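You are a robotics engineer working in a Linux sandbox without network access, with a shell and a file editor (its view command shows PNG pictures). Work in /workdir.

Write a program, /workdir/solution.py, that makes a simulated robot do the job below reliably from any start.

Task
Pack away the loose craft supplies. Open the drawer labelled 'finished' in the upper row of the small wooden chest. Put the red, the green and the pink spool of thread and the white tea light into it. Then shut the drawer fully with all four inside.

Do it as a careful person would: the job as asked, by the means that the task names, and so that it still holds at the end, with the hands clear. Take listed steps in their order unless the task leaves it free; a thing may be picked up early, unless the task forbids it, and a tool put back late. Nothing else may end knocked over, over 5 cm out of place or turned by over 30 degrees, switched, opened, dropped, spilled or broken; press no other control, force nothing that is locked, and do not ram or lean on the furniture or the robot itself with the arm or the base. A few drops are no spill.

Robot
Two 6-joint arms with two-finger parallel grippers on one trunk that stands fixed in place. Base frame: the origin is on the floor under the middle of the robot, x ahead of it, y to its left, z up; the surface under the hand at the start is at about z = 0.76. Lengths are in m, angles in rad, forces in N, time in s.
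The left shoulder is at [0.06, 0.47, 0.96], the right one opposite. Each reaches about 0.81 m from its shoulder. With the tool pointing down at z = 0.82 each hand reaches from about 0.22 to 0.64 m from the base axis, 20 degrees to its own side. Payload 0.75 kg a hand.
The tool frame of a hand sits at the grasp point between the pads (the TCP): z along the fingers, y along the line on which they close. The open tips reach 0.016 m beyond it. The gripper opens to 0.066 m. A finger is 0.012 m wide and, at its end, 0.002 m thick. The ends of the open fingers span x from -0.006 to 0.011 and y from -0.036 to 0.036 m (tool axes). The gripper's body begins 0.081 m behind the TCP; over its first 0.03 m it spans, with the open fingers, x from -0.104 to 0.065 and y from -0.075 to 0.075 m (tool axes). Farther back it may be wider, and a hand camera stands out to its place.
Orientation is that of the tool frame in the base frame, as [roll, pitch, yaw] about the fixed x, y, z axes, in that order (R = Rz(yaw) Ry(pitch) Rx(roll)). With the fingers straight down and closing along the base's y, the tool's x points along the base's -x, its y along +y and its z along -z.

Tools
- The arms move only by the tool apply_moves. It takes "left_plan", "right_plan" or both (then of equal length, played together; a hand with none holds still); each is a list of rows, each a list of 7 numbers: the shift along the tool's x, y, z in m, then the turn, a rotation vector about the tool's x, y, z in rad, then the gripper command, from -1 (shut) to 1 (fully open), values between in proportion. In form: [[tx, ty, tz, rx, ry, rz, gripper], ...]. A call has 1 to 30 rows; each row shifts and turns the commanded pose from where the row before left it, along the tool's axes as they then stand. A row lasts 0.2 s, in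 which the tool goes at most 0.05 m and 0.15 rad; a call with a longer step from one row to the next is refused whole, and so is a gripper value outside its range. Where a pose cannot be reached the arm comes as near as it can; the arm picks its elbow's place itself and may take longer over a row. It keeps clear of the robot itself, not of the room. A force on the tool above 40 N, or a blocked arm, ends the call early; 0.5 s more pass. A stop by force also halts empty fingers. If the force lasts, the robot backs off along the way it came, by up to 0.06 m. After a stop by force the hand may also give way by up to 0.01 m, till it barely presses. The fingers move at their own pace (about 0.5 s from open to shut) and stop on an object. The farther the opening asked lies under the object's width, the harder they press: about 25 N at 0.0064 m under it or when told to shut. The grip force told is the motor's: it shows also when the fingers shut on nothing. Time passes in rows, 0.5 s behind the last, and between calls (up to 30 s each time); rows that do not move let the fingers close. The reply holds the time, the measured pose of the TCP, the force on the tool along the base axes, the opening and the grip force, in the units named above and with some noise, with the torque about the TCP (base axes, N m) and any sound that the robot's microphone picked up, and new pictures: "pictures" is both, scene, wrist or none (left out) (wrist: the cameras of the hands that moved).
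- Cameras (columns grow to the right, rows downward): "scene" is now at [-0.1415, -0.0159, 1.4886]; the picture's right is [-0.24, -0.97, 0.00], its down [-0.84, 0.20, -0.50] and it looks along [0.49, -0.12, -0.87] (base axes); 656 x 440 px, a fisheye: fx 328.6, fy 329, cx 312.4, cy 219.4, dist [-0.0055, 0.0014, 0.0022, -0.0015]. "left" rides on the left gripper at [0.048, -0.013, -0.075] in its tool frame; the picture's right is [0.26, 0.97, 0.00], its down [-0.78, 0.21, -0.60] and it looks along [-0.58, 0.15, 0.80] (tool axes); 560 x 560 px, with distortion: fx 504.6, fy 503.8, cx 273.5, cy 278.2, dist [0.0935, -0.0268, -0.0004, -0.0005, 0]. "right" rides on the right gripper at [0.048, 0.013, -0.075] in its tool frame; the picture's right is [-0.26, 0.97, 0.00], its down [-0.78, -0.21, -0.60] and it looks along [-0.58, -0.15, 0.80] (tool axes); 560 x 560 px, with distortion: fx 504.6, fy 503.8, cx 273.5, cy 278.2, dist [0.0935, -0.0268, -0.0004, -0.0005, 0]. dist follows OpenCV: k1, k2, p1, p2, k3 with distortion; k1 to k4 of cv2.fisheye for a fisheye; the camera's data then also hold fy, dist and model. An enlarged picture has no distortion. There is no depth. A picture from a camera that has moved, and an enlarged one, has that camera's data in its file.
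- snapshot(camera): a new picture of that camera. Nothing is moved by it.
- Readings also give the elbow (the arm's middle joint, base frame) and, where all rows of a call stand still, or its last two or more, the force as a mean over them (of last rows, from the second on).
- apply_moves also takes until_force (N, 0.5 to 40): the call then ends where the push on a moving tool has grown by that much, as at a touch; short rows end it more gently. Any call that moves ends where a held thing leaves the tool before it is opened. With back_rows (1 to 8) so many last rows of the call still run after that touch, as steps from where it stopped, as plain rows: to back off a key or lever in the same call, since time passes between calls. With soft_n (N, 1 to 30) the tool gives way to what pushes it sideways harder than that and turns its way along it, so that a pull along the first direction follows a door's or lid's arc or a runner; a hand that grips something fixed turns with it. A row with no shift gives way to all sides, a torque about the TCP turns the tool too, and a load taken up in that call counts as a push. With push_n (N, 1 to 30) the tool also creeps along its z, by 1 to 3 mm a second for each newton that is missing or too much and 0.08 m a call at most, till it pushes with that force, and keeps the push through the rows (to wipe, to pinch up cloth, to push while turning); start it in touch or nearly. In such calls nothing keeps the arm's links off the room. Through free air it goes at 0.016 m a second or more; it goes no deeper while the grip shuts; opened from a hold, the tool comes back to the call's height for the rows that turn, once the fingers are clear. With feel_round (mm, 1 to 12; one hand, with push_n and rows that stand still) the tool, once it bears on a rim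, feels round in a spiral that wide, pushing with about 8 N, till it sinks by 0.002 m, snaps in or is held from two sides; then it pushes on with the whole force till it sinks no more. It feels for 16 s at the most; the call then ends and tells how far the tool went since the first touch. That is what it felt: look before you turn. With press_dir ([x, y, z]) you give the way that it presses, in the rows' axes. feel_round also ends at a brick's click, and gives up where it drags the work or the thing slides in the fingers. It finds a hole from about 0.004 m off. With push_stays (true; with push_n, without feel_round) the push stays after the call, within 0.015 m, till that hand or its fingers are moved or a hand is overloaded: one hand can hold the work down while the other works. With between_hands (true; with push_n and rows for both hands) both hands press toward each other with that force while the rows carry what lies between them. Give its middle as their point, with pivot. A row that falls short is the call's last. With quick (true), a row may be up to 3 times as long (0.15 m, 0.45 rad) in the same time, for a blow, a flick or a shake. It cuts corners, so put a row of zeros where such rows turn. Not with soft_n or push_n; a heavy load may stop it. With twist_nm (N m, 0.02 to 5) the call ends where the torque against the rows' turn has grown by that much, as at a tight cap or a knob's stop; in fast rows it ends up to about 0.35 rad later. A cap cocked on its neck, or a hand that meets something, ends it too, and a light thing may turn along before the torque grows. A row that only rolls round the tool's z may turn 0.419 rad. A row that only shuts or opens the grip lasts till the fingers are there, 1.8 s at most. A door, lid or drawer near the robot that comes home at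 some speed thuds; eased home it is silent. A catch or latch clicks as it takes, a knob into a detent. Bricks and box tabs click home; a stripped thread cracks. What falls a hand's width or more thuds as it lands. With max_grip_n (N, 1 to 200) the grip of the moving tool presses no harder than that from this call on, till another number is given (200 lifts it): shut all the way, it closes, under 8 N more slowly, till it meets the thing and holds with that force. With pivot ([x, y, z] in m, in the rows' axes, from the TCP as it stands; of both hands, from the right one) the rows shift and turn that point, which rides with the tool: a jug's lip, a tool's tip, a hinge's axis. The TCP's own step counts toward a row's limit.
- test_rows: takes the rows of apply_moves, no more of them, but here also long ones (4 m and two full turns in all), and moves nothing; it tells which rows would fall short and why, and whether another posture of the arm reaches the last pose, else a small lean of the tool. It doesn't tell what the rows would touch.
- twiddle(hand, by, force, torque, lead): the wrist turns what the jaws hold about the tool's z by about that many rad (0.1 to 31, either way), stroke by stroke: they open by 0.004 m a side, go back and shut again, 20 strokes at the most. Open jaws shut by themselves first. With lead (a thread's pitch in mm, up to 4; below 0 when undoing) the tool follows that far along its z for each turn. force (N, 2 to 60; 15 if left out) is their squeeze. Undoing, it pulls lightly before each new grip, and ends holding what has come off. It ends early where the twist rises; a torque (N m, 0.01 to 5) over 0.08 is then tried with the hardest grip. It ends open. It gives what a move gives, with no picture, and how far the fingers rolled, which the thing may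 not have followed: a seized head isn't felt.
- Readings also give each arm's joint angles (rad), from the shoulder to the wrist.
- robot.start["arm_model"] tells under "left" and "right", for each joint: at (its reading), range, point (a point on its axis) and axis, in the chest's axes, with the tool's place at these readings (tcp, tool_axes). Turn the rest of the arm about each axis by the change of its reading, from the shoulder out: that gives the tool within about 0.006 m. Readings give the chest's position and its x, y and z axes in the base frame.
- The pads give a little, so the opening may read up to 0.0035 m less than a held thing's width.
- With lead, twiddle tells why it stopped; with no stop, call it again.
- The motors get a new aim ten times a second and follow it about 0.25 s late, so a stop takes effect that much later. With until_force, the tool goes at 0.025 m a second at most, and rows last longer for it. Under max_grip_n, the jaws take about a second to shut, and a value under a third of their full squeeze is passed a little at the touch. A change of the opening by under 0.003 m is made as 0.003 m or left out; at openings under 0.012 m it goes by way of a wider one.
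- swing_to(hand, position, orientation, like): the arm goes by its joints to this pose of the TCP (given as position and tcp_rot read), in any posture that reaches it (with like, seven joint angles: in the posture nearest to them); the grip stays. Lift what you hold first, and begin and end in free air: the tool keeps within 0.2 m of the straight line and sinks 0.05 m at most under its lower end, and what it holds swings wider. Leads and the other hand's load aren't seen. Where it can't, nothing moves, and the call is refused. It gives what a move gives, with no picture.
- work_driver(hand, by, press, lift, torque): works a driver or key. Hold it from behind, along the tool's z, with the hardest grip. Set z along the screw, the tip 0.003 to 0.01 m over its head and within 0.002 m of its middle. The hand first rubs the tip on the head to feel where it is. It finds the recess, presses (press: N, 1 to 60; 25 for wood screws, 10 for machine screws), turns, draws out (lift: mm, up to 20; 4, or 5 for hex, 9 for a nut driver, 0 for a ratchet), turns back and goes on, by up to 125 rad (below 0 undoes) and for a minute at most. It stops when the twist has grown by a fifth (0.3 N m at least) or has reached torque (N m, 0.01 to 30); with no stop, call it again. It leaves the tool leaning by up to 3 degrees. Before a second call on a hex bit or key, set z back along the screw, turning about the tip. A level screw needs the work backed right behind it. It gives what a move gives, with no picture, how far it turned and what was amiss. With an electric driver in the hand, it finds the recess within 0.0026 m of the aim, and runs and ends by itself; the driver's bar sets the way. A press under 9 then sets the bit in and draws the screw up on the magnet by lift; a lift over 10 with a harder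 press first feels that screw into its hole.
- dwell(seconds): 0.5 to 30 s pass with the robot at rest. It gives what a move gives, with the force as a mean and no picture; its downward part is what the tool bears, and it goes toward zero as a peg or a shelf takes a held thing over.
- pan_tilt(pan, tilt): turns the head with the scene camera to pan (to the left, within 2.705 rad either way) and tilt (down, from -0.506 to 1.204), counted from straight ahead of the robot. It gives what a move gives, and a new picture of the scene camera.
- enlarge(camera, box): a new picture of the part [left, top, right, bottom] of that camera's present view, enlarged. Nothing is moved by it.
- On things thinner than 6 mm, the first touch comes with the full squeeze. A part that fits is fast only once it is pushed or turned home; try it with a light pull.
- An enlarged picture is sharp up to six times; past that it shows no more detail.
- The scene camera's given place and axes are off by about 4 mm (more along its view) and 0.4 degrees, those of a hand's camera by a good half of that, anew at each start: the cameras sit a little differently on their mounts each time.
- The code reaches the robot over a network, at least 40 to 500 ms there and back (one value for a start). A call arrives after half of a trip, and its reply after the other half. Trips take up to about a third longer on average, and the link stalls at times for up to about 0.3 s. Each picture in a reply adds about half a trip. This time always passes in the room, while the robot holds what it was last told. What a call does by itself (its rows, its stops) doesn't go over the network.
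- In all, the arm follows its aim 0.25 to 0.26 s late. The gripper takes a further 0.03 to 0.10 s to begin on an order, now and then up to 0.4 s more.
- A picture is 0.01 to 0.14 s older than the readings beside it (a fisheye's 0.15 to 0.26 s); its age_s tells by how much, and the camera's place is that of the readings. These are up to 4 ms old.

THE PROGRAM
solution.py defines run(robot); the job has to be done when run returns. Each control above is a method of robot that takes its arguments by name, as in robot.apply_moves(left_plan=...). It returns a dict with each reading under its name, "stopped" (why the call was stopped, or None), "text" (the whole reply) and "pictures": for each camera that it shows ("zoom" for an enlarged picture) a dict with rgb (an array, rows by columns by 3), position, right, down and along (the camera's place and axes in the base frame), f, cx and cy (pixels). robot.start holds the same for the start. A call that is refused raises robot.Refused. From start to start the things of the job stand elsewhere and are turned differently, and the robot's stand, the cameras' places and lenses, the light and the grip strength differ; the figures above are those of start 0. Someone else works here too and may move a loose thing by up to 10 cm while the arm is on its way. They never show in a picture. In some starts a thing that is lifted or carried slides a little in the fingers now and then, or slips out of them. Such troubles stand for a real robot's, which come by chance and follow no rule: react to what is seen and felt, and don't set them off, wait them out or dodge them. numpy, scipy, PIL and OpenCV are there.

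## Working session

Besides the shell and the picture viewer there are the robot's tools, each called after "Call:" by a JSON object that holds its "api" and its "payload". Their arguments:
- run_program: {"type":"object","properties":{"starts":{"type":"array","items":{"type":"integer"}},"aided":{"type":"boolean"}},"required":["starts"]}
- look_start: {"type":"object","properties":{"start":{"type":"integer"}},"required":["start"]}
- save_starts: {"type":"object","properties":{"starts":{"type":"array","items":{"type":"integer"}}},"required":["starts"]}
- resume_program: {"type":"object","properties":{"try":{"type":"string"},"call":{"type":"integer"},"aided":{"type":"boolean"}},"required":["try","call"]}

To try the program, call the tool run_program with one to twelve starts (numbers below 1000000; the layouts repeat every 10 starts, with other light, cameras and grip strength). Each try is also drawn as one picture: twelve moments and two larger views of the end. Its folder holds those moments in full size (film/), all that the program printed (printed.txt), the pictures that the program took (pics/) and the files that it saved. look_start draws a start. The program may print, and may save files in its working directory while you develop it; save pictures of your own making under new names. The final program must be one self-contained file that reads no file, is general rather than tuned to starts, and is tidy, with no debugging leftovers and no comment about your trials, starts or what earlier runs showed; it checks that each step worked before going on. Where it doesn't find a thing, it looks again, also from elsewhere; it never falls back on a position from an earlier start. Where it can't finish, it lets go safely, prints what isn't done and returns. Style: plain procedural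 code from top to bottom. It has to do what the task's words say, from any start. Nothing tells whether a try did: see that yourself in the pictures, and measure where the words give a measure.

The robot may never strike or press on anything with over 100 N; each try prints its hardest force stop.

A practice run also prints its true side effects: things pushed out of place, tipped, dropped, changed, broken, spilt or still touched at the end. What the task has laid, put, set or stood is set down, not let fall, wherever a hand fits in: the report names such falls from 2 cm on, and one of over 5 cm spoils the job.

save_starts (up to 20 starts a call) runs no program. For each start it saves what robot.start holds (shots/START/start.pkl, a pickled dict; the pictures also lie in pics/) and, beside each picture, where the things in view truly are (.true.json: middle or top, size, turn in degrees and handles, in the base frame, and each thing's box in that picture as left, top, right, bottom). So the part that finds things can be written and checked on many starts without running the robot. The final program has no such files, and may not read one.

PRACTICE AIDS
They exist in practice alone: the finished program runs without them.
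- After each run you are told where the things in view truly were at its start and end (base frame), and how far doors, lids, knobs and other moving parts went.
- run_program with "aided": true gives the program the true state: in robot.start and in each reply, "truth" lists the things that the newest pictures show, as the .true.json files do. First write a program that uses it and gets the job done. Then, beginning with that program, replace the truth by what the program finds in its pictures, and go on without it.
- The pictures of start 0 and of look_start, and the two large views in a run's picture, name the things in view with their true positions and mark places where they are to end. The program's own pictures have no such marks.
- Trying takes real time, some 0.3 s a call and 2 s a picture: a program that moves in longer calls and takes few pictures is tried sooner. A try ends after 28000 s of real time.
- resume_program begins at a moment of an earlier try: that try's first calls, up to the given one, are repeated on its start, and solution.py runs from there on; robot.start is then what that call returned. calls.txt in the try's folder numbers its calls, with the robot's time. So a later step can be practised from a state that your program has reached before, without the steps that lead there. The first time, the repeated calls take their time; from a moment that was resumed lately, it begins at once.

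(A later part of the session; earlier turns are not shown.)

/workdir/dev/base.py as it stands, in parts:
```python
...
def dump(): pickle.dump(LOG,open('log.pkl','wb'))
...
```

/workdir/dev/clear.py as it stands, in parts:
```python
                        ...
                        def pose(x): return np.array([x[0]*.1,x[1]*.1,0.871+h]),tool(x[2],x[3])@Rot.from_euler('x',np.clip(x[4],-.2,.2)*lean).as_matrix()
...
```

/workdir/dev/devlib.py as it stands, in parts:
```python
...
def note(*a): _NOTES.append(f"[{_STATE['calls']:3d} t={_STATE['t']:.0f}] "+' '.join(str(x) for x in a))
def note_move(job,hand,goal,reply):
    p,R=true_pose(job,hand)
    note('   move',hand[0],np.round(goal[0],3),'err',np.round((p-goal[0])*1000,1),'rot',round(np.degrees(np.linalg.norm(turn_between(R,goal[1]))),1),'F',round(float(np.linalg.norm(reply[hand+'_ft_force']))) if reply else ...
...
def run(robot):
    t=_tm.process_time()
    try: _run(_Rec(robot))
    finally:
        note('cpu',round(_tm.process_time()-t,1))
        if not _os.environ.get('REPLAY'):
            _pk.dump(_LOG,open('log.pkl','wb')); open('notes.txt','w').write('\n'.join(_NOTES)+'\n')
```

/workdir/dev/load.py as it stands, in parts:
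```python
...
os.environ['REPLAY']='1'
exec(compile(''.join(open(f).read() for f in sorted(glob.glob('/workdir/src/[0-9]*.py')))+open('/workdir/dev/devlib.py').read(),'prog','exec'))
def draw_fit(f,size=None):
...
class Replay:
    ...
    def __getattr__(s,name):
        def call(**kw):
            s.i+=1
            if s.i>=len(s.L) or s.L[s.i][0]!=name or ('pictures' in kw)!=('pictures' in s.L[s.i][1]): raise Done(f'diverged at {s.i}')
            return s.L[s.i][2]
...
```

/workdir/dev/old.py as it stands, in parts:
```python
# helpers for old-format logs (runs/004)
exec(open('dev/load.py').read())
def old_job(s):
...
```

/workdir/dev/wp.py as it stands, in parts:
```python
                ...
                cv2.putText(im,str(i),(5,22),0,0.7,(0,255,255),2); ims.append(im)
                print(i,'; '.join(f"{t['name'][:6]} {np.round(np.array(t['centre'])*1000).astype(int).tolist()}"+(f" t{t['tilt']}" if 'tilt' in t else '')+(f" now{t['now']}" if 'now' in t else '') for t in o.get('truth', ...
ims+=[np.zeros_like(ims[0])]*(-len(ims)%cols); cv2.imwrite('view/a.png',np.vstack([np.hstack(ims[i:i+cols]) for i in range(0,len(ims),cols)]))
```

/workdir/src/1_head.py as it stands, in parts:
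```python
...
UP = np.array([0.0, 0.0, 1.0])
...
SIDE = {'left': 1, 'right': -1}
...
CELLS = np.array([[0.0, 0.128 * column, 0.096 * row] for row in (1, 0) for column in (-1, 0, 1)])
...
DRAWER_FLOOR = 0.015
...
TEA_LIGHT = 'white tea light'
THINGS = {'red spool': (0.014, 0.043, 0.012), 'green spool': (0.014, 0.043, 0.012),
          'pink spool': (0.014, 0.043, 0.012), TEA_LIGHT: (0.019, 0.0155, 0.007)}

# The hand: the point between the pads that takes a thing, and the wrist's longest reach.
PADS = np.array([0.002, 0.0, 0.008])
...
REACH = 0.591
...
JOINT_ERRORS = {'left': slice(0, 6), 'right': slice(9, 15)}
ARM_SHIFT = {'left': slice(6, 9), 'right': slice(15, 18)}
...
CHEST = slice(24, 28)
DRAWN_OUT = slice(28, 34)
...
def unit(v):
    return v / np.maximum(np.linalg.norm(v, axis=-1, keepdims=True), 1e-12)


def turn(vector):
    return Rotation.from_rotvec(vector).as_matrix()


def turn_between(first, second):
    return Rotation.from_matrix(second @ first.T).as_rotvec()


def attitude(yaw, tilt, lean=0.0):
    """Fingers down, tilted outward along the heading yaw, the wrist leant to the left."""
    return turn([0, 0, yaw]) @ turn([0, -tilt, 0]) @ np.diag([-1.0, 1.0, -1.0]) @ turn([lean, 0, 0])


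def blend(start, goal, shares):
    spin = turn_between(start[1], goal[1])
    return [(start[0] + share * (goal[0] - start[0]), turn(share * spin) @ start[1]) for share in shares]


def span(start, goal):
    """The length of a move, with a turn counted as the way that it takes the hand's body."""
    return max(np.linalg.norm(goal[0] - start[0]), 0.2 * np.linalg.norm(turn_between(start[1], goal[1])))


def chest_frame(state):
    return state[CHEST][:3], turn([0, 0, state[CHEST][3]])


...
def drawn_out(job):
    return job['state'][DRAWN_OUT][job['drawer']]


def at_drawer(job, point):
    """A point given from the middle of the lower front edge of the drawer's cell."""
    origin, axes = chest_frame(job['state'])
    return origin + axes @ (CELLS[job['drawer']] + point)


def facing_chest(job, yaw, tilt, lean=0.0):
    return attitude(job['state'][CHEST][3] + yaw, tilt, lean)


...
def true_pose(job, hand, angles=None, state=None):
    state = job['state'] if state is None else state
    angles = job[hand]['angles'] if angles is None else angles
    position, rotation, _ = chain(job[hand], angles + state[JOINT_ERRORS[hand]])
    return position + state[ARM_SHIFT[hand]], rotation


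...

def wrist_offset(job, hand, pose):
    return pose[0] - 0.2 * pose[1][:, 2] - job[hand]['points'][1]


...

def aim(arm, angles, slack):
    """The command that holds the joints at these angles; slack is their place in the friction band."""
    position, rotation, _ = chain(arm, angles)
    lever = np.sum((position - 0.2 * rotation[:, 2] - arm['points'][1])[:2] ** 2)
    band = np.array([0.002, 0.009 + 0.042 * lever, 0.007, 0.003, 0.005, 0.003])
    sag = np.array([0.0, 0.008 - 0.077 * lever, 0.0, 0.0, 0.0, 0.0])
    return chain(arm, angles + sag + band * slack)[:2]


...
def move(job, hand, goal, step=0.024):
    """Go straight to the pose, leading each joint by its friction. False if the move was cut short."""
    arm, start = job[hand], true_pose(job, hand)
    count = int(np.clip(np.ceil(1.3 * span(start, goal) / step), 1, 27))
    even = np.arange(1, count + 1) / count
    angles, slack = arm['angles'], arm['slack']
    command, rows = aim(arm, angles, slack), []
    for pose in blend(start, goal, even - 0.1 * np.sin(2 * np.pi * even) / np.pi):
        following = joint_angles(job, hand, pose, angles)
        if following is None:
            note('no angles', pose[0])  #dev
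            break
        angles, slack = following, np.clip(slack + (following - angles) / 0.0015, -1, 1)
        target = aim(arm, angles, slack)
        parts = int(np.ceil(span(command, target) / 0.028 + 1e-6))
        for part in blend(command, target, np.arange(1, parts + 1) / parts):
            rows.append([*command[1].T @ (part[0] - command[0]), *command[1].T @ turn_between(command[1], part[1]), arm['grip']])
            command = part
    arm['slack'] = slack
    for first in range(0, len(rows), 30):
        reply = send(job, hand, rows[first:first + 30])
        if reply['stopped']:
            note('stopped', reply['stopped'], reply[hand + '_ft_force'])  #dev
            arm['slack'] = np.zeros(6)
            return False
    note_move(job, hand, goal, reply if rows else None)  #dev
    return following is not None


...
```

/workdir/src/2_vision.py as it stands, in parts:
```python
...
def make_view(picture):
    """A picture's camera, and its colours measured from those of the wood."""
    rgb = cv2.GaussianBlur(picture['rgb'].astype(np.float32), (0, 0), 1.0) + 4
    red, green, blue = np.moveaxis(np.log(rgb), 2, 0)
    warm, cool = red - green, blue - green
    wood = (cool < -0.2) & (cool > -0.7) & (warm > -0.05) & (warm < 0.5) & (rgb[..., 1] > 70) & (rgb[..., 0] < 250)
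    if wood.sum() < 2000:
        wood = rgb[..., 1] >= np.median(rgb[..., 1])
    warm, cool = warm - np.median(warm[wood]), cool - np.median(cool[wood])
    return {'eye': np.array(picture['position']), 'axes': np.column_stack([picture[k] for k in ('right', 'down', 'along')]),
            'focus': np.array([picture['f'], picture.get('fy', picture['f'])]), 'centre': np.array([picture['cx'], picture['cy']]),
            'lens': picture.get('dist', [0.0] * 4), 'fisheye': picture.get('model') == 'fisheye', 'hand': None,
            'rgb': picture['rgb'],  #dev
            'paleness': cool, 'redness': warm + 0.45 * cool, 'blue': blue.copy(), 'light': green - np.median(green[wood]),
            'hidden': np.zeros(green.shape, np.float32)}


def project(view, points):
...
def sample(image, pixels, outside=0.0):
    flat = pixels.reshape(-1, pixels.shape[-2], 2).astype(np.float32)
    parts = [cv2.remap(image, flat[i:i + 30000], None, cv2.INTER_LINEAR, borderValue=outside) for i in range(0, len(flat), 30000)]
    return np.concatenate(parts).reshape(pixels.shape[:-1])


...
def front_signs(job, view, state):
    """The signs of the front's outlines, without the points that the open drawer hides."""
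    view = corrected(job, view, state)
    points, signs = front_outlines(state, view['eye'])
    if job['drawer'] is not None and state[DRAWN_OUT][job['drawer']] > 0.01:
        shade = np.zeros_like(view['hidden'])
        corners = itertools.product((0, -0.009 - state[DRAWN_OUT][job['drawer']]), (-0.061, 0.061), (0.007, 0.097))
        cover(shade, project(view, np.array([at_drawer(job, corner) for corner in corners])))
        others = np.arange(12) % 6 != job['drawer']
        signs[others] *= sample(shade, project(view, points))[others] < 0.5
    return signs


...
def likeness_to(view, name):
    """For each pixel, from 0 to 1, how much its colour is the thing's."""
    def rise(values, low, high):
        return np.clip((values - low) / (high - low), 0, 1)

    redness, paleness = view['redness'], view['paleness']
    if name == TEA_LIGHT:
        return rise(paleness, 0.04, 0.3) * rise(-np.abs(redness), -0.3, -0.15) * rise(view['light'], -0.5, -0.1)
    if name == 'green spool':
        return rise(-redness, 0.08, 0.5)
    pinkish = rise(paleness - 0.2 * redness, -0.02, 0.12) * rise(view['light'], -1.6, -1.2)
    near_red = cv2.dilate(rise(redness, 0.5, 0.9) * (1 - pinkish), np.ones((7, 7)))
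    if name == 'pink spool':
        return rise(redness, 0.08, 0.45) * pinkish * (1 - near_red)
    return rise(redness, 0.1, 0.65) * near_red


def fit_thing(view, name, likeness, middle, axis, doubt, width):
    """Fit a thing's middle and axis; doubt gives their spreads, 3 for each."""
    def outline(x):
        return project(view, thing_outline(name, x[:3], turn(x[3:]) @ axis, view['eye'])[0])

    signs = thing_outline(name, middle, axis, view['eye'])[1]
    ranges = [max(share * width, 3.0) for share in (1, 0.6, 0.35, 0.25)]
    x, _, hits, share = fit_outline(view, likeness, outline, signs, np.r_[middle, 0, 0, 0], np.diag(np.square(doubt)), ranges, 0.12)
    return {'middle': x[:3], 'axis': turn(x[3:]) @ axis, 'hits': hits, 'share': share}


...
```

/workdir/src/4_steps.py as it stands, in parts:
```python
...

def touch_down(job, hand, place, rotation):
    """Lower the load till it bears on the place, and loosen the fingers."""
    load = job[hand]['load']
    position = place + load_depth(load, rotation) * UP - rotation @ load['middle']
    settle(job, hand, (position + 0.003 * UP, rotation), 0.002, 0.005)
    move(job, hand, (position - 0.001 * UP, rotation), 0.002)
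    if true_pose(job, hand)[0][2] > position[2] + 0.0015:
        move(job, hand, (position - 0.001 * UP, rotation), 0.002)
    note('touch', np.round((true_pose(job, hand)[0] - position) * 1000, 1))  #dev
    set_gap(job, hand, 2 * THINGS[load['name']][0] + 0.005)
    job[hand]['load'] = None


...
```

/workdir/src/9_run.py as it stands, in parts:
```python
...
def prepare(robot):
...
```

View /workdir/view/a.png

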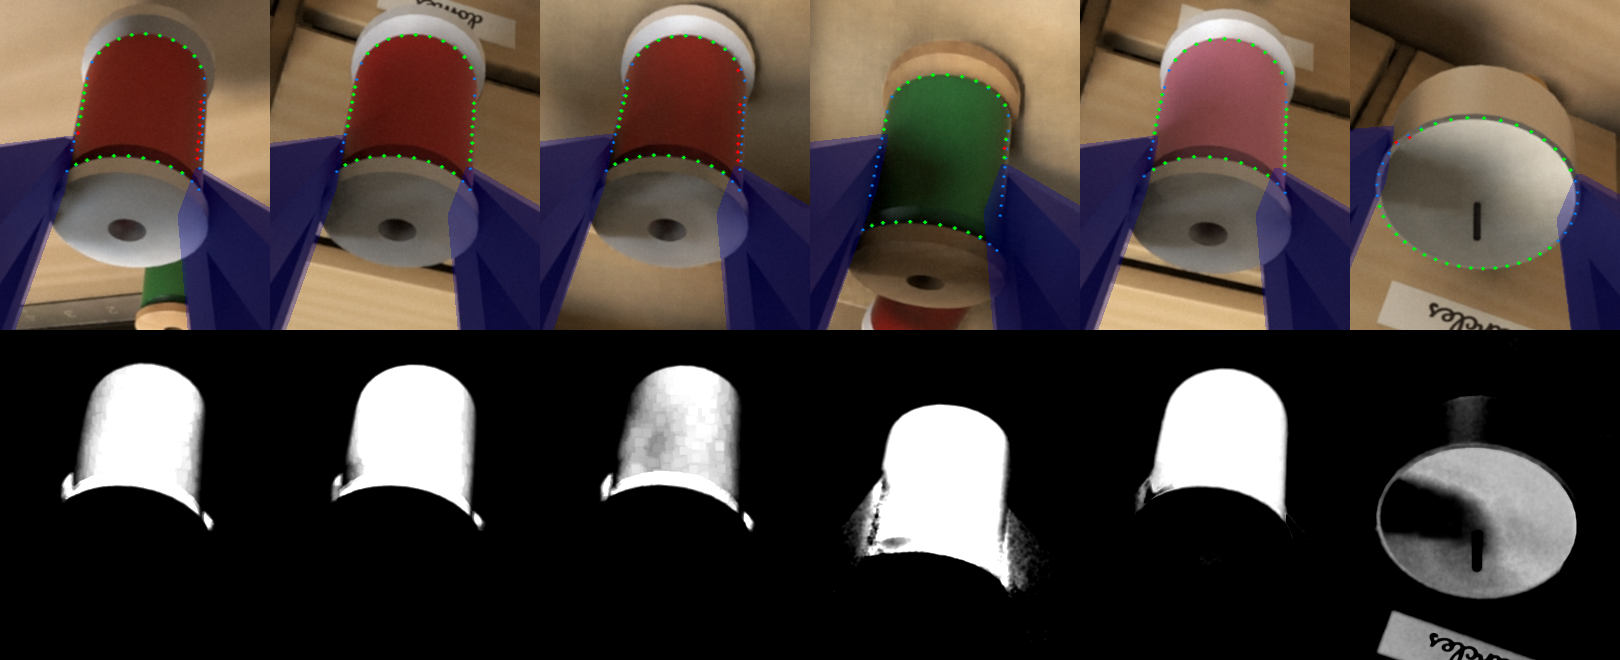

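```bash
cd /workdir; cat > /tmp/t10.py <<'E'
exec(open('dev/load.py').read())
import json
rows=[]
for d in sorted(glob.glob('shots/*')):
    st=pickle.load(open(d+'/start.pkl','rb'))
    for cam,p in st['pictures'].items():
        fs=glob.glob(f'{d}/pics/*{cam}.true.json')
        if not fs: continue
        T=json.load(open(fs[0])); T=T if isinstance(T,list) else T.get('things',T)
        v=make_view(p)
        for t in T:
            if t['name']!='thread spool': continue
            l,tp,r,b=[int(x) for x in t['box']]
            if r-l<12 or l<0 or tp<0: continue
            R=v['redness'][tp:b,l:r]; m=R>max(0.7*R.max(),0.25)
            if m.sum()<8: continue
            rows.append((cam,np.median(R[m]),np.median(v['paleness'][tp:b,l:r][m]),np.median(v['light'][tp:b,l:r][m])))
D=pickle.load(open('/tmp/D.pkl','rb'))
for s,i,tag,v,T,tz in D:
    for n,c in T:
        if n!='thread spool': continue
        e=unit((v['eye']-c)*[1,1,0]); px=project(v,(c+0.012*e-0.003*UP)[None])[None]
        if px.min()<5 or px.max()>555 or sample(v['hidden'],px)[0,0]>0: continue
        f=[sample(cv2.blur(v[k],(3,3)),px)[0,0] for k in('redness','paleness','light')]
        if f[0]>0.2: rows.append((tag if not v['hand'] else 'w'+v['hand'][0],*f))
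im=np.full((600,900,3),255,np.uint8)
for c,r,p,l in rows:
    col={'scene':(0,0,0),'all':(0,160,0),'thing':(0,255,0),'left':(255,0,0),'right':(0,0,255),'wl':(255,160,0),'wr':(0,160,255)}[c]
    cv2.circle(im,(int(r*400),int(450-p*400)),3,col,-1)
for x in np.arange(0,2.2,0.25): cv2.line(im,(int(x*400),0),(int(x*400),600),(200,200,200)); cv2.putText(im,str(x),(int(x*400),595),0,0.4,(0,0,0))
for y in np.arange(-0.25,1.1,0.25): cv2.line(im,(0,int(450-y*400)),(900,int(450-y*400)),(200,200,200)); cv2.putText(im,str(y),(0,int(450-y*400)),0,0.4,(0,0,0))
cv2.imwrite('view/a.png',im); print(len(rows))
E
python3 /tmp/t10.py
```

```text
Traceback (most recent call last):
  File "/tmp/t10.py", line 13, in <module>
    l,tp,r,b=[int(x) for x in t['box']]
                              ~^^^^^^^
KeyError: 'box'
```

View /workdir/view/a.png

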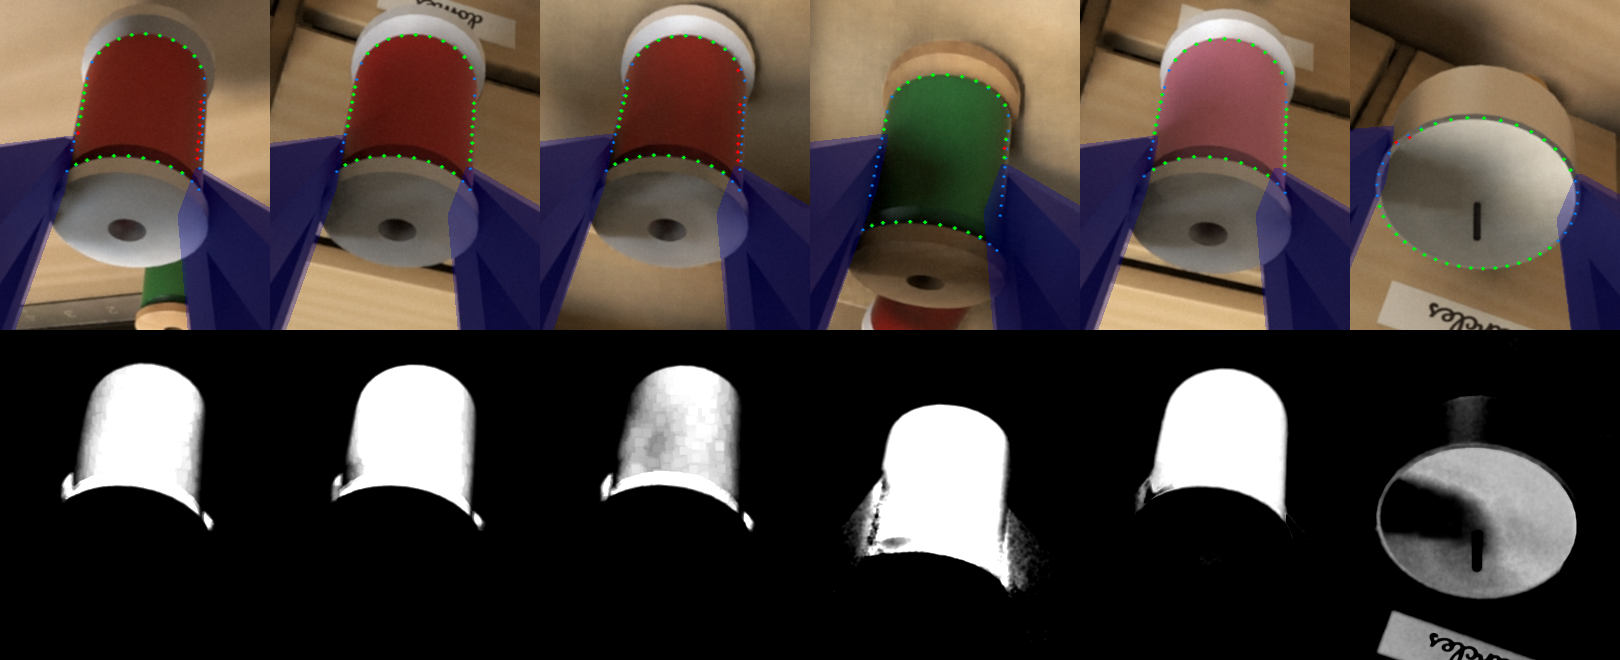

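```bash
cd /workdir; python3 - <<'E'
s=open('/tmp/t10.py').read()
s=s.replace("l,tp,r,b=[int(x) for x in t['box']]\n            if r-l<12 or l<0 or tp<0: continue","c=np.array(t['centre']); w=0.025*v['focus'][0]/np.linalg.norm(c-v['eye']); q=project(v,c[None])[0]; l,tp,r,b=np.int32(np.r_[q-w,q+w])\n            if l<0 or tp<0 or b>440 or r>560: continue")
s=s.replace("m.sum()<8","m.sum()<4")
open('/tmp/t10.py','w').write(s)
E
python3 /tmp/t10.py
```

```text
221
```

View /workdir/view/a.png

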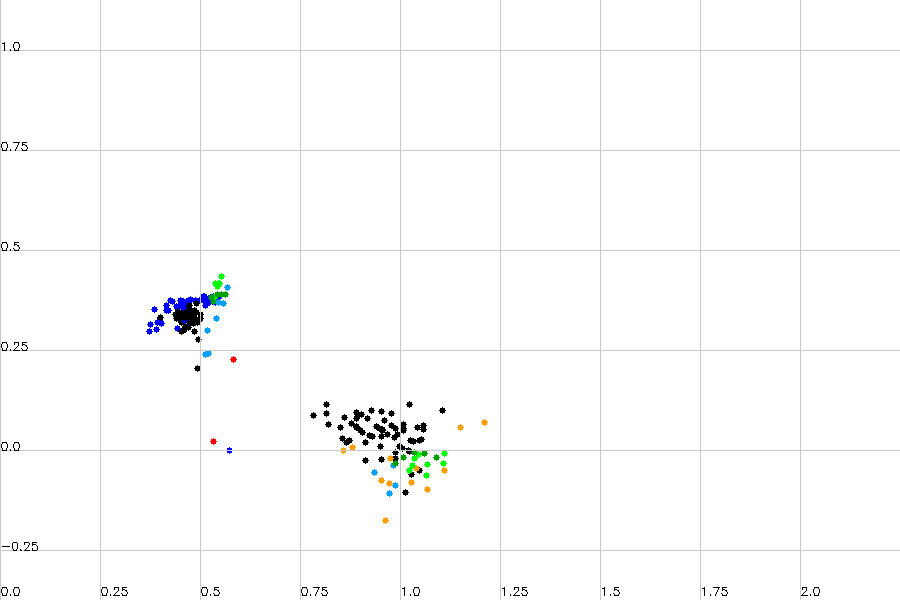

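```bash
cd /workdir; python3 - <<'E'
s=open('src/2_vision.py').read()
old=s[s.index("    redness, paleness = view['redness'], view['paleness']\n"):s.index("def fit_thing")]
new='''    redness, paleness = view['redness'], view['paleness']
    if name == TEA_LIGHT:
        return rise(paleness, 0.04, 0.3) * rise(-np.abs(redness), -0.3, -0.15) * rise(view['light'], -1.2, -0.7)
    if name == 'green spool':
        return rise(-redness, 0.08, 0.5)
    red = cv2.blur(rise(redness - paleness, 0.5, 0.7), (3, 3))
    near_red = cv2.dilate(red, np.ones((9, 9)), iterations=3 if view['hand'] else 1)
    if name == 'pink spool':
        return rise(redness, 0.08, 0.42) * rise(paleness, 0.0, 0.12) * (1 - near_red)
    return rise(redness, 0.1, 0.6) * near_red


'''
s=s.replace(old,new)
s=s.replace("np.array([at_drawer(job, corner) for corner in corners])","at_cell(job, np.array(list(corners)))")
open('src/2_vision.py','w').write(s)

s=open('src/1_head.py').read()
s=s.replace("    return turn([0, 0, yaw]) @ turn([0, -tilt, 0]) @ np.diag([-1.0, 1.0, -1.0]) @ turn([lean, 0, 0])",
"    return Rotation.from_euler('ZYX', np.stack(np.broadcast_arrays(yaw, np.pi - tilt, lean), -1)).as_matrix()")
old=s[s.index("def blend("):s.index("def span(")]
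s=s.replace(old,'''def blend(start, goal, shares):
    """Poses on the straight way between two poses: an array of positions and one of orientations."""
    return start[0] + np.outer(shares, goal[0] - start[0]), turn(np.outer(shares, turn_between(start[1], goal[1]))) @ start[1]


def stacked(poses):
    return tuple(np.array(part) for part in zip(*poses))


''')
old=s[s.index("def at_drawer("):s.index("def facing_chest(")]
s=s.replace(old,'''def at_cell(job, points):
    """Points given from the middle of the lower front edge of the drawer's cell."""
    origin, axes = chest_frame(job['state'])
    return origin + (CELLS[job['drawer']] + points) @ axes.T


def at_drawer(job, points):
    """Points that go with the drawer, given as they lie in the cell when it is shut."""
    return at_cell(job, points - np.array([drawn_out(job), 0, 0]))


''')
old=s[s.index("def wrist_offset("):s.index("def aim(")]
s=s.replace(old,'''def wrist_offset(job, hand, poses):
    return poses[0] - 0.2 * poses[1][..., 2] - job[hand]['points'][1] - job['state'][ARM_SHIFT[hand]]


def stretch(job, hand, poses):
    """The distance from shoulder to wrist that the motors read at these poses."""
    length = np.linalg.norm(wrist_offset(job, hand, poses), axis=-1)
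    bend = 2 * np.arccos(np.minimum(length / 0.606, 1.0)) - job['state'][JOINT_ERRORS[hand]][2]
    return np.maximum(length - 0.005, 0.606 * np.cos(bend / 2))


def in_reach(job, hand, poses, longest=REACH):
    """Whether the arm takes these poses with a bent elbow and a bent wrist."""
    wrist, along, length = wrist_offset(job, hand, poses), poses[1][..., 2], stretch(job, hand, poses)
    slope = (np.arcsin(unit(wrist)[..., 2]) - np.arccos(np.minimum(length / 0.606, 1.0)))[..., None]
    ahead = unit(wrist * [1, 1, 0])
    forearm, left = ahead * np.cos(slope) + UP * np.sin(slope), np.cross(UP, ahead)
    straight, sideways, flex = [np.sum(along * way, -1) for way in (forearm, left, np.cross(left, forearm))]
    return (length > 0.2) & (length < longest) & (flex > -0.3 * np.abs(sideways)) & (straight > -0.58) & (straight < 0.97)


''')
s=s.replace("for pose in blend(start, goal, even - 0.1 * np.sin(2 * np.pi * even) / np.pi):","for pose in zip(*blend(start, goal, even - 0.1 * np.sin(2 * np.pi * even) / np.pi)):")
s=s.replace("for part in blend(command, target, np.arange(1, parts + 1) / parts):","for part in zip(*blend(command, target, np.arange(1, parts + 1) / parts)):")
s=s.replace("    command, rows = aim(arm, angles, slack), []\n","    command, rows = aim(arm, angles, slack), []\n    before = angles, slack  #dev\n")
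s=s.replace("note_move(job, hand, goal, reply if rows else None)","note_move(job, hand, goal, reply if rows else None, before, (angles, slack))")
s=s.replace('''# The hand: the point''','''# Each thing's berth in the drawer, for the left hand: x, y, and the hand's yaw, tilt and lean.
BERTHS = {'red spool': (0.127, -0.005, 0.0, 0.78, 0.05), 'green spool': (0.097, 0.004, -0.1, 0.52, 0.0),
          'pink spool': (0.080, -0.034, -1.35, 0.48, -0.1), TEA_LIGHT: (0.052, 0.0, 0.0, 0.3, 0.05)}

# The hand: the point''')
open('src/1_head.py','w').write(s)
s=open('dev/devlib.py').read()
s=s.replace("def note_move(job,hand,goal,reply):\n","_MOVES=[]\ndef note_move(job,hand,goal,reply,before,after):\n    _MOVES.append((_STATE['calls'],hand,before,after,job[hand]['angles'],job[hand]['load'] is not None))\n")
s=s.replace("_pk.dump(_LOG,open('log.pkl','wb'));","_pk.dump(_LOG,open('log.pkl','wb')); _pk.dump(_MOVES,open('moves.pkl','wb'));")
open('dev/devlib.py','w').write(s)
E
cat > src/3_plan.py <<'E'


# Room for the hand

def frame_points(first, second):
    """Points along the edges of a block between two sections, each (x from, x to, y from, y to, z)."""
    ends = [np.array([(x0, y0, z), (x1, y0, z), (x1, y1, z), (x0, y1, z)]) for x0, x1, y0, y1, z in (first, second)]
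    edges = [*zip(*ends), *zip(ends[0], np.roll(ends[0], 1, 0))]
    return np.vstack([np.linspace(a, b, int(np.linalg.norm(b - a) / 0.007) + 2) for a, b in edges])


def hand_points(hand, gap, load=None):
    """Points on the fingers, the rail, the cameras' mounts, the wrist and the load, in the tool frame."""
    def section(depth):
        return -0.002 - 0.37 * depth, 0.009 + 0.27 * depth, gap / 2, gap / 2 + 0.002 + 0.41 * depth, 0.016 - depth

    depths = (0.0, 0.02, 0.035, 0.05, 0.065, 0.07)
    finger = [frame_points(section(a), section(b)) for a, b in zip(depths, depths[1:])]
    finger.append(frame_points(section(0.07), (-0.02, 0.02, gap / 2, gap / 2 + 0.026, -0.075)))
    blocks = [(-0.022, 0.022, -0.075, 0.075, -0.075, -0.105), (0.038, 0.062, -0.023, -0.003, -0.071, -0.094),
              (-0.115, -0.063, -0.022, 0.022, -0.092, -0.135), (-0.035, 0.035, -0.035, 0.035, -0.13, -0.235)]
    body = [frame_points((*block[:4], block[4]), (*block[:4], block[5])) for block in blocks]
    points = np.vstack(finger + [part * [1, -1, 1] for part in finger] + body) * [1, SIDE[hand], 1]
    if load is None:
        return points
    radius, height, _ = THINGS[load['name']]
    ring = turn(np.outer(np.arange(16) * np.pi / 8, load['axis'])) @ unit(np.cross(load['axis'], [0, 1, 0])) * radius
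    return np.vstack([points] + [load['middle'] + ring + share * height * load['axis'] for share in np.linspace(-0.5, 0.5, 5)])


def obstacles(job, without=None, out=None):
    """Table and chest as boxes (from and to in x, y, z) and the things as cylinders, in the chest's frame."""
    origin, axes = chest_frame(job['state'])
    outs = job['state'][DRAWN_OUT].copy()
    outs[job['drawer']] = outs[job['drawer']] if out is None else out
    x, y, z = front = CELLS[job['drawer']] - [outs[job['drawer']], 0, 0]
    boxes = [(-1, 1, -2, 2, -0.1, -0.006), (0, 0.17, -0.196, y - 0.06, 0, 0.2), (0, 0.17, y + 0.06, 0.196, 0, 0.2),
             (0, 0.17, -0.196, 0.196, 0.192, 0.2), (0, 0.17, -0.196, 0.196, 0, z), (x, 0, y - 0.057, y + 0.057, z, z + 0.003),
             (x, x + 0.16, y + 0.052, y + 0.06, z, z + 0.067), (x, x + 0.16, y - 0.06, y - 0.052, z, z + 0.067),
             (x + 0.153, x + 0.17, y - 0.06, y + 0.06, z, z + 0.067)]
    for (_, y, z), x in zip(CELLS, -outs):
        boxes += [(x - 0.008, x, y - 0.058, y + 0.058, z + 0.012, z + 0.094), (x - 0.03, x, y - 0.01, y + 0.01, z + 0.029, z + 0.049)]
    cylinders = [(name, (thing['middle'] - origin) @ axes, thing['axis'] @ axes) for name, thing in job['things'].items()]
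    cylinders += [(name, front + thing['middle'], thing['axis']) for name, thing in job['stowed'].items()]
    return np.array(boxes, np.float32), [cylinder for cylinder in cylinders if cylinder[0] != without]


def room(job, points, poses, solids, enough=0.03):
    """For each pose, the least distance from these points of the tool frame to the solids."""
    def distance(beyond):
        return (np.sqrt(np.sum(np.maximum(beyond, 0) ** 2, 0)) + np.minimum(beyond.max(0), 0)).min(1, initial=enough)

    def near(low, high):
        return placed[..., np.all((most > low - enough) & (least < high + enough), 1)]

    origin, axes = chest_frame(job['state'])
    placed = (axes.T @ poses[1]).astype(np.float32) @ points.T.astype(np.float32)
    placed = np.moveaxis(placed + ((poses[0] - origin) @ axes).astype(np.float32)[..., None], 1, 0)
    least, most = placed.min(1, initial=np.inf).T, placed.max(1, initial=-np.inf).T
    rooms = []
    for box in solids[0]:
        part = near(box[0::2], box[1::2])
        rooms.append(distance(np.maximum(box[0::2, None, None] - part, part - box[1::2, None, None])))
    for name, middle, axis in solids[1]:
        part = near(middle - 0.025, middle + 0.025) - middle[:, None, None]
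        along = np.tensordot(axis, part, 1)
        across = np.sqrt(np.maximum(np.sum(part ** 2, 0) - along ** 2, 0))
        rooms.append(distance(np.array([across - THINGS[name][0], np.abs(along) - THINGS[name][1] / 2])))
    return np.min(rooms, 0)


def route(job, hand, goal):
    """Poses that lead to the goal in straight moves with room all round, or None."""
    arm, start, solids = job[hand], true_pose(job, hand), obstacles(job)
    points = hand_points(hand, arm['gap'], arm['load'])
    tight = room(job, points, stacked([start, goal]), solids)

    def clear(first, second):
        poses = blend(first, second, np.linspace(0, 1, int(span(first, second) / 0.012) + 2))
        if not in_reach(job, hand, poses, REACH + 0.004)[1:].all():
            return False
        wanted = [least + 0.2 * np.linalg.norm(poses[0] - end[0], axis=1) for least, end in zip(tight, (start, goal))]
        return bool(np.all(room(job, points, poses, solids) > np.minimum(np.minimum(*wanted), 0.022) - 0.003))

    if clear(start, goal):
        return [goal]
    positions, rotations = blend(start, goal, np.clip(job['chance'].uniform(-0.2, 1.2, 600), 0, 1))
    stops = positions + job['chance'].normal([-0.03, 0, 0.02], 0.06, (600, 3)), turn(job['chance'].normal(0, 0.2, (600, 3))) @ rotations
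    usable = (stops[0][:, 0] > 0.24) & in_reach(job, hand, stops) & (room(job, points, stops, solids) > 0.025)
    firsts, lasts = [], []
    for stop in sorted(itertools.compress(zip(*stops), usable), key=lambda stop: span(start, stop) + span(stop, goal)):
        from_start, to_goal = clear(start, stop), clear(stop, goal)
        if from_start and to_goal:
            return [stop, goal]
        firsts += [stop] * from_start
        lasts += [stop] * to_goal
        if min(len(firsts), len(lasts)) > 12:
            break
    pairs = sorted(itertools.product(firsts, lasts), key=lambda p: span(start, p[0]) + span(*p) + span(p[1], goal))
    return next(([*pair, goal] for pair in pairs[:150] if clear(*pair)), None)


def backed(poses, way):
    """The poses drawn back by this way in the tool's frame."""
    return poses[0] - poses[1] @ way, poses[1]


def approach(hand, poses):
    """A far and a near pose before a grasp, from which the hand's camera sees the place."""
    return backed(poses, [-0.022, 0.005 * SIDE[hand], 0.095]), backed(poses, [-0.007, 0.0, 0.04])


def open_gap(name):
    return 2 * THINGS[name][0] + 0.024


def plan_on_table(job, hand, name, point, tilts, offset=PADS, out=None, yaws=None):
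    """The best pose that has offset (tool frame) at the point, or None. The first tilt is the one wanted."""
    bearing = np.arctan2(*(point - job[hand]['points'][1])[1::-1])
    yaws = np.arange(-9, 10) * 0.15 if yaws is None else (np.array(yaws) - bearing + np.pi) % (2 * np.pi) - np.pi
    yaw, tilt = [part.ravel() for part in np.meshgrid(yaws, tilts)]
    rotations = attitude(bearing + yaw, tilt)
    poses = point - rotations @ offset, rotations
    steps, points, solids = [poses, *approach(hand, poses)], hand_points(hand, open_gap(name)), obstacles(job, name, out)
    usable = np.all([in_reach(job, hand, step) for step in steps], 0) & (np.abs(yaw) < 2.0)
    if not usable.any():
        return None
    rooms = np.min([room(job, points, step, solids, 0.015) for step in steps], 0)
    costs = 0.03 * np.abs(tilt - tilts[0]) + 0.003 * np.abs(yaw) + 0.1 * np.maximum(stretch(job, hand, poses) - 0.56, 0)
    costs += job['chance'].normal(0, 0.002 * job['failures'], len(costs))
    usable &= rooms >= 0.006
    best = np.argmax(rooms - costs + usable)
    return (poses[0][best], poses[1][best]) if usable[best] else None


def askew(load, rotations):
    return np.arccos(np.minimum(np.abs((rotations @ load['axis'])[..., 2]), 1.0))


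def load_depth(load, rotations):
    """How far the load reaches below its middle."""
    radius, height, _ = THINGS[load['name']]
    return height / 2 * np.cos(askew(load, rotations)) + radius * np.sin(askew(load, rotations))


def loose_gap(name):
    return 2 * THINGS[name][0] + 0.005


def plan_in_drawer(job, hand, load):
    """The poses that take the load from above the drawer to its berth, and the least room on that way.

    A setting is the load's x and y in the drawer, its height over the floor, and the hand's yaw, tilt and lean.
    The berth is chosen first, then the way out of it, step by step.
    """
    points, solids = hand_points(hand, loose_gap(load['name']), load), obstacles(job)
    mirror = np.array([1, SIDE[hand], 1, SIDE[hand], 1, SIDE[hand]])

    def poses_of(settings):
        settings = settings * mirror
        rotations = facing_chest(job, *settings[:, 3:].T)
        middles = at_drawer(job, settings[:, :3] + np.outer(DRAWER_FLOOR + load_depth(load, rotations), UP))
        return middles - rotations @ load['middle'], rotations

    def improve(start, spread, weights, enough, upright, rounds):
        best = start
        for share in 0.65 ** np.arange(rounds):
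            settings = np.vstack([best, best + share * np.array(spread) * job['chance'].normal(size=(150, 6))])
            settings[:, 2] = np.maximum(settings[:, 2], 0)
            poses = poses_of(settings)
            rooms = room(job, points, poses, solids, enough) - np.maximum(stretch(job, hand, poses) - REACH + 0.002, 0)
            rooms -= 0.05 * ~in_reach(job, hand, poses, 1.0)
            costs = np.linalg.norm((settings - start) * weights, axis=1) + upright * askew(load, poses[1]) ** 2
            i = np.argmax(rooms + 2 * np.minimum(rooms - 0.003, 0) - costs)
            best = settings[i]
        return best, rooms[i]

    setting = np.insert(BERTHS[load['name']], 2, 0.0)
    way = [improve(setting, [0.008, 0.008, 0.003, 0.15, 0.12, 0.08], [0.45, 0.25, 0.7, 0.003, 0.001, 0.003], 0.007, 0.04, 8)]
    while way[-1][0][2] < 0.068:
        setting = way[-1][0].copy()
        if setting[0] > 0.098 and setting[2] < 0.02:
            setting[0], setting[2], spread = setting[0] - 0.01, max(setting[2], 0.005), [0, 0.003, 0.002, 0.04, 0.07, 0.04]
        else:
            setting[2], spread = setting[2] + 0.012, [0.004, 0.003, 0, 0.04, 0.05, 0.04]
        way.append(improve(setting, spread, [0.2, 0.2, 0.2, 0.01, 0.01, 0.01], 0.01 + 0.1 * setting[2], 0.0, 5))
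    settings, rooms = stacked(way[::-1])
    note('  way', load['name'][:5], np.round(settings[-1], 3), np.round(settings[0], 2), np.round(rooms * 1000).astype(int))  #dev
    return list(zip(*poses_of(settings))), rooms.min()


def tilt_of(pose):
    return np.arctan2(-pose[1][2, 0], -pose[1][2, 2])
E
cat > /tmp/pl.py <<'E'
exec(open('dev/load.py').read())
L=pickle.load(open('runs/010_start1/log.pkl','rb'))
class R: start=L[0][2]
def trial(yd,order,seed=0):
    job=prepare(R); job['drawer']=0; job['state'][DRAWN_OUT][0]=0.12; job['state'][CHEST]=0.554,yd+0.128,0.76,0
    job['stowed']={}; job['chance']=np.random.default_rng(seed); job['failures']=0; _NOTES.clear(); t=time.time()
    for name in order:
        Rm=attitude(0,BERTHS[name][3]); load={'name':name,'middle':PADS-Rm.T@UP*THINGS[name][2],'axis':Rm.T@UP}
        way,r=plan_in_drawer(job,'left',load); p,Rr=way[-1]
        m=p+Rr@load['middle']-at_drawer(job,np.zeros(3)); m[2]=DRAWER_FLOOR+THINGS[name][1]/2
        job['stowed'][name]={'middle':m,'axis':UP}
    print(yd,round(time.time()-t,1),'s'); print('\n'.join(n[12:] for n in _NOTES))
if __name__=='__main__':
    N=list(THINGS)
    for yd in (0.006,0.056): trial(yd,N); trial(yd,[N[0],N[1],N[3],N[2]])
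E
python3 /tmp/pl.py
```

```text
Traceback (most recent call last):
  File "/tmp/pl.py", line 15, in <module>
    for yd in (0.006,0.056): trial(yd,N); trial(yd,[N[0],N[1],N[3],N[2]])
                             ~~~~~^^^^^^
  File "/tmp/pl.py", line 9, in trial
    way,r=plan_in_drawer(job,'left',load); p,Rr=way[-1]
          ~~~~~~~~~~~~~~^^^^^^^^^^^^^^^^^
  File "prog", line 820, in plan_in_drawer
  File "prog", line 811, in improve
  File "prog", line 803, in poses_of
  File "prog", line 1057, in load_depth
ValueError: The truth value of an array with more than one element is ambiguous. Use a.any() or a.all()
```

```bash
cd /workdir; python3 - <<'E'
s=open('src/4_steps.py').read()
s=s.replace(s[s.index("def load_depth("):s.index("def touch_down(")],"")
open('src/4_steps.py','w').write(s)
E
python3 /tmp/pl.py
```

```text
0.006 1.0 s
way red s [ 0.127 -0.005  0.     0.01   0.795  0.048] [0.09 0.   0.07 0.05 0.57 0.19] [17 16 14 13 12 11 10  8  7]
way green [ 0.096  0.006  0.001 -0.128  0.472  0.078] [ 0.09  0.01  0.07 -0.14  0.52  0.11] [17 16 15 14 13 11  5]
way pink  [ 0.079 -0.032  0.001 -1.607  0.471 -0.216] [ 0.06 -0.02  0.07 -1.6   0.54 -0.18] [17 16 15 14 11 11  6]
way white [0.052 0.    0.    0.011 0.385 0.031] [ 0.05  0.    0.07 -0.01  0.34  0.15] [17 16 15 14 11  6  4]
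0.006 1.0 s
way red s [ 0.127 -0.005  0.     0.01   0.795  0.048] [0.09 0.   0.07 0.05 0.57 0.19] [17 16 14 13 12 11 10  8  7]
way green [ 0.096  0.006  0.001 -0.128  0.472  0.078] [ 0.09  0.01  0.07 -0.14  0.52  0.11] [17 16 15 14 13 11  5]
way white [ 0.053 -0.007  0.004  0.113  0.271  0.178] [ 0.05 -0.01  0.08  0.05  0.31  0.26] [18 16 15 14 13 12  7]
way pink  [ 0.08  -0.032  0.001 -1.532  0.486 -0.195] [ 0.06 -0.02  0.07 -1.47  0.53 -0.16] [17 16 15 14  8  8  5]
0.056 0.9 s
way red s [ 0.127 -0.005  0.     0.01   0.795  0.048] [ 0.09 -0.01  0.08  0.08  0.58  0.07] [18 17 16 14 13 12 11 11  8  7]
way green [ 0.094  0.01   0.001  0.129  0.462 -0.034] [ 0.09  0.01  0.07  0.08  0.48 -0.01] [17 16 15 14 13 11  7]
way pink  [ 0.08  -0.032  0.    -1.443  0.486 -0.112] [ 0.07 -0.02  0.07 -1.49  0.44 -0.22] [17 16 15 12 12 11  6]
way white [ 0.051 -0.002  0.    -0.11   0.191  0.007] [ 0.05 -0.    0.07 -0.13  0.2   0.06] [17 16 15 14 12 11  7]
0.056 0.7 s
way red s [ 0.127 -0.005  0.     0.01   0.795  0.048] [ 0.09 -0.01  0.08  0.08  0.58  0.07] [18 17 16 14 13 12 11 11  8  7]
way green [ 0.094  0.01   0.001  0.129  0.462 -0.034] [ 0.09  0.01  0.07  0.08  0.48 -0.01] [17 16 15 14 13 11  7]
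way white [0.052 0.    0.    0.05  0.182 0.035] [ 0.05 -0.    0.07  0.06  0.22  0.07] [17 16 15 14 12 11  7]
way pink  [ 0.08  -0.03   0.001 -1.479  0.439 -0.137] [ 0.07 -0.03  0.07 -1.45  0.38 -0.2 ] [17 16 15 11 11 11  7]
```

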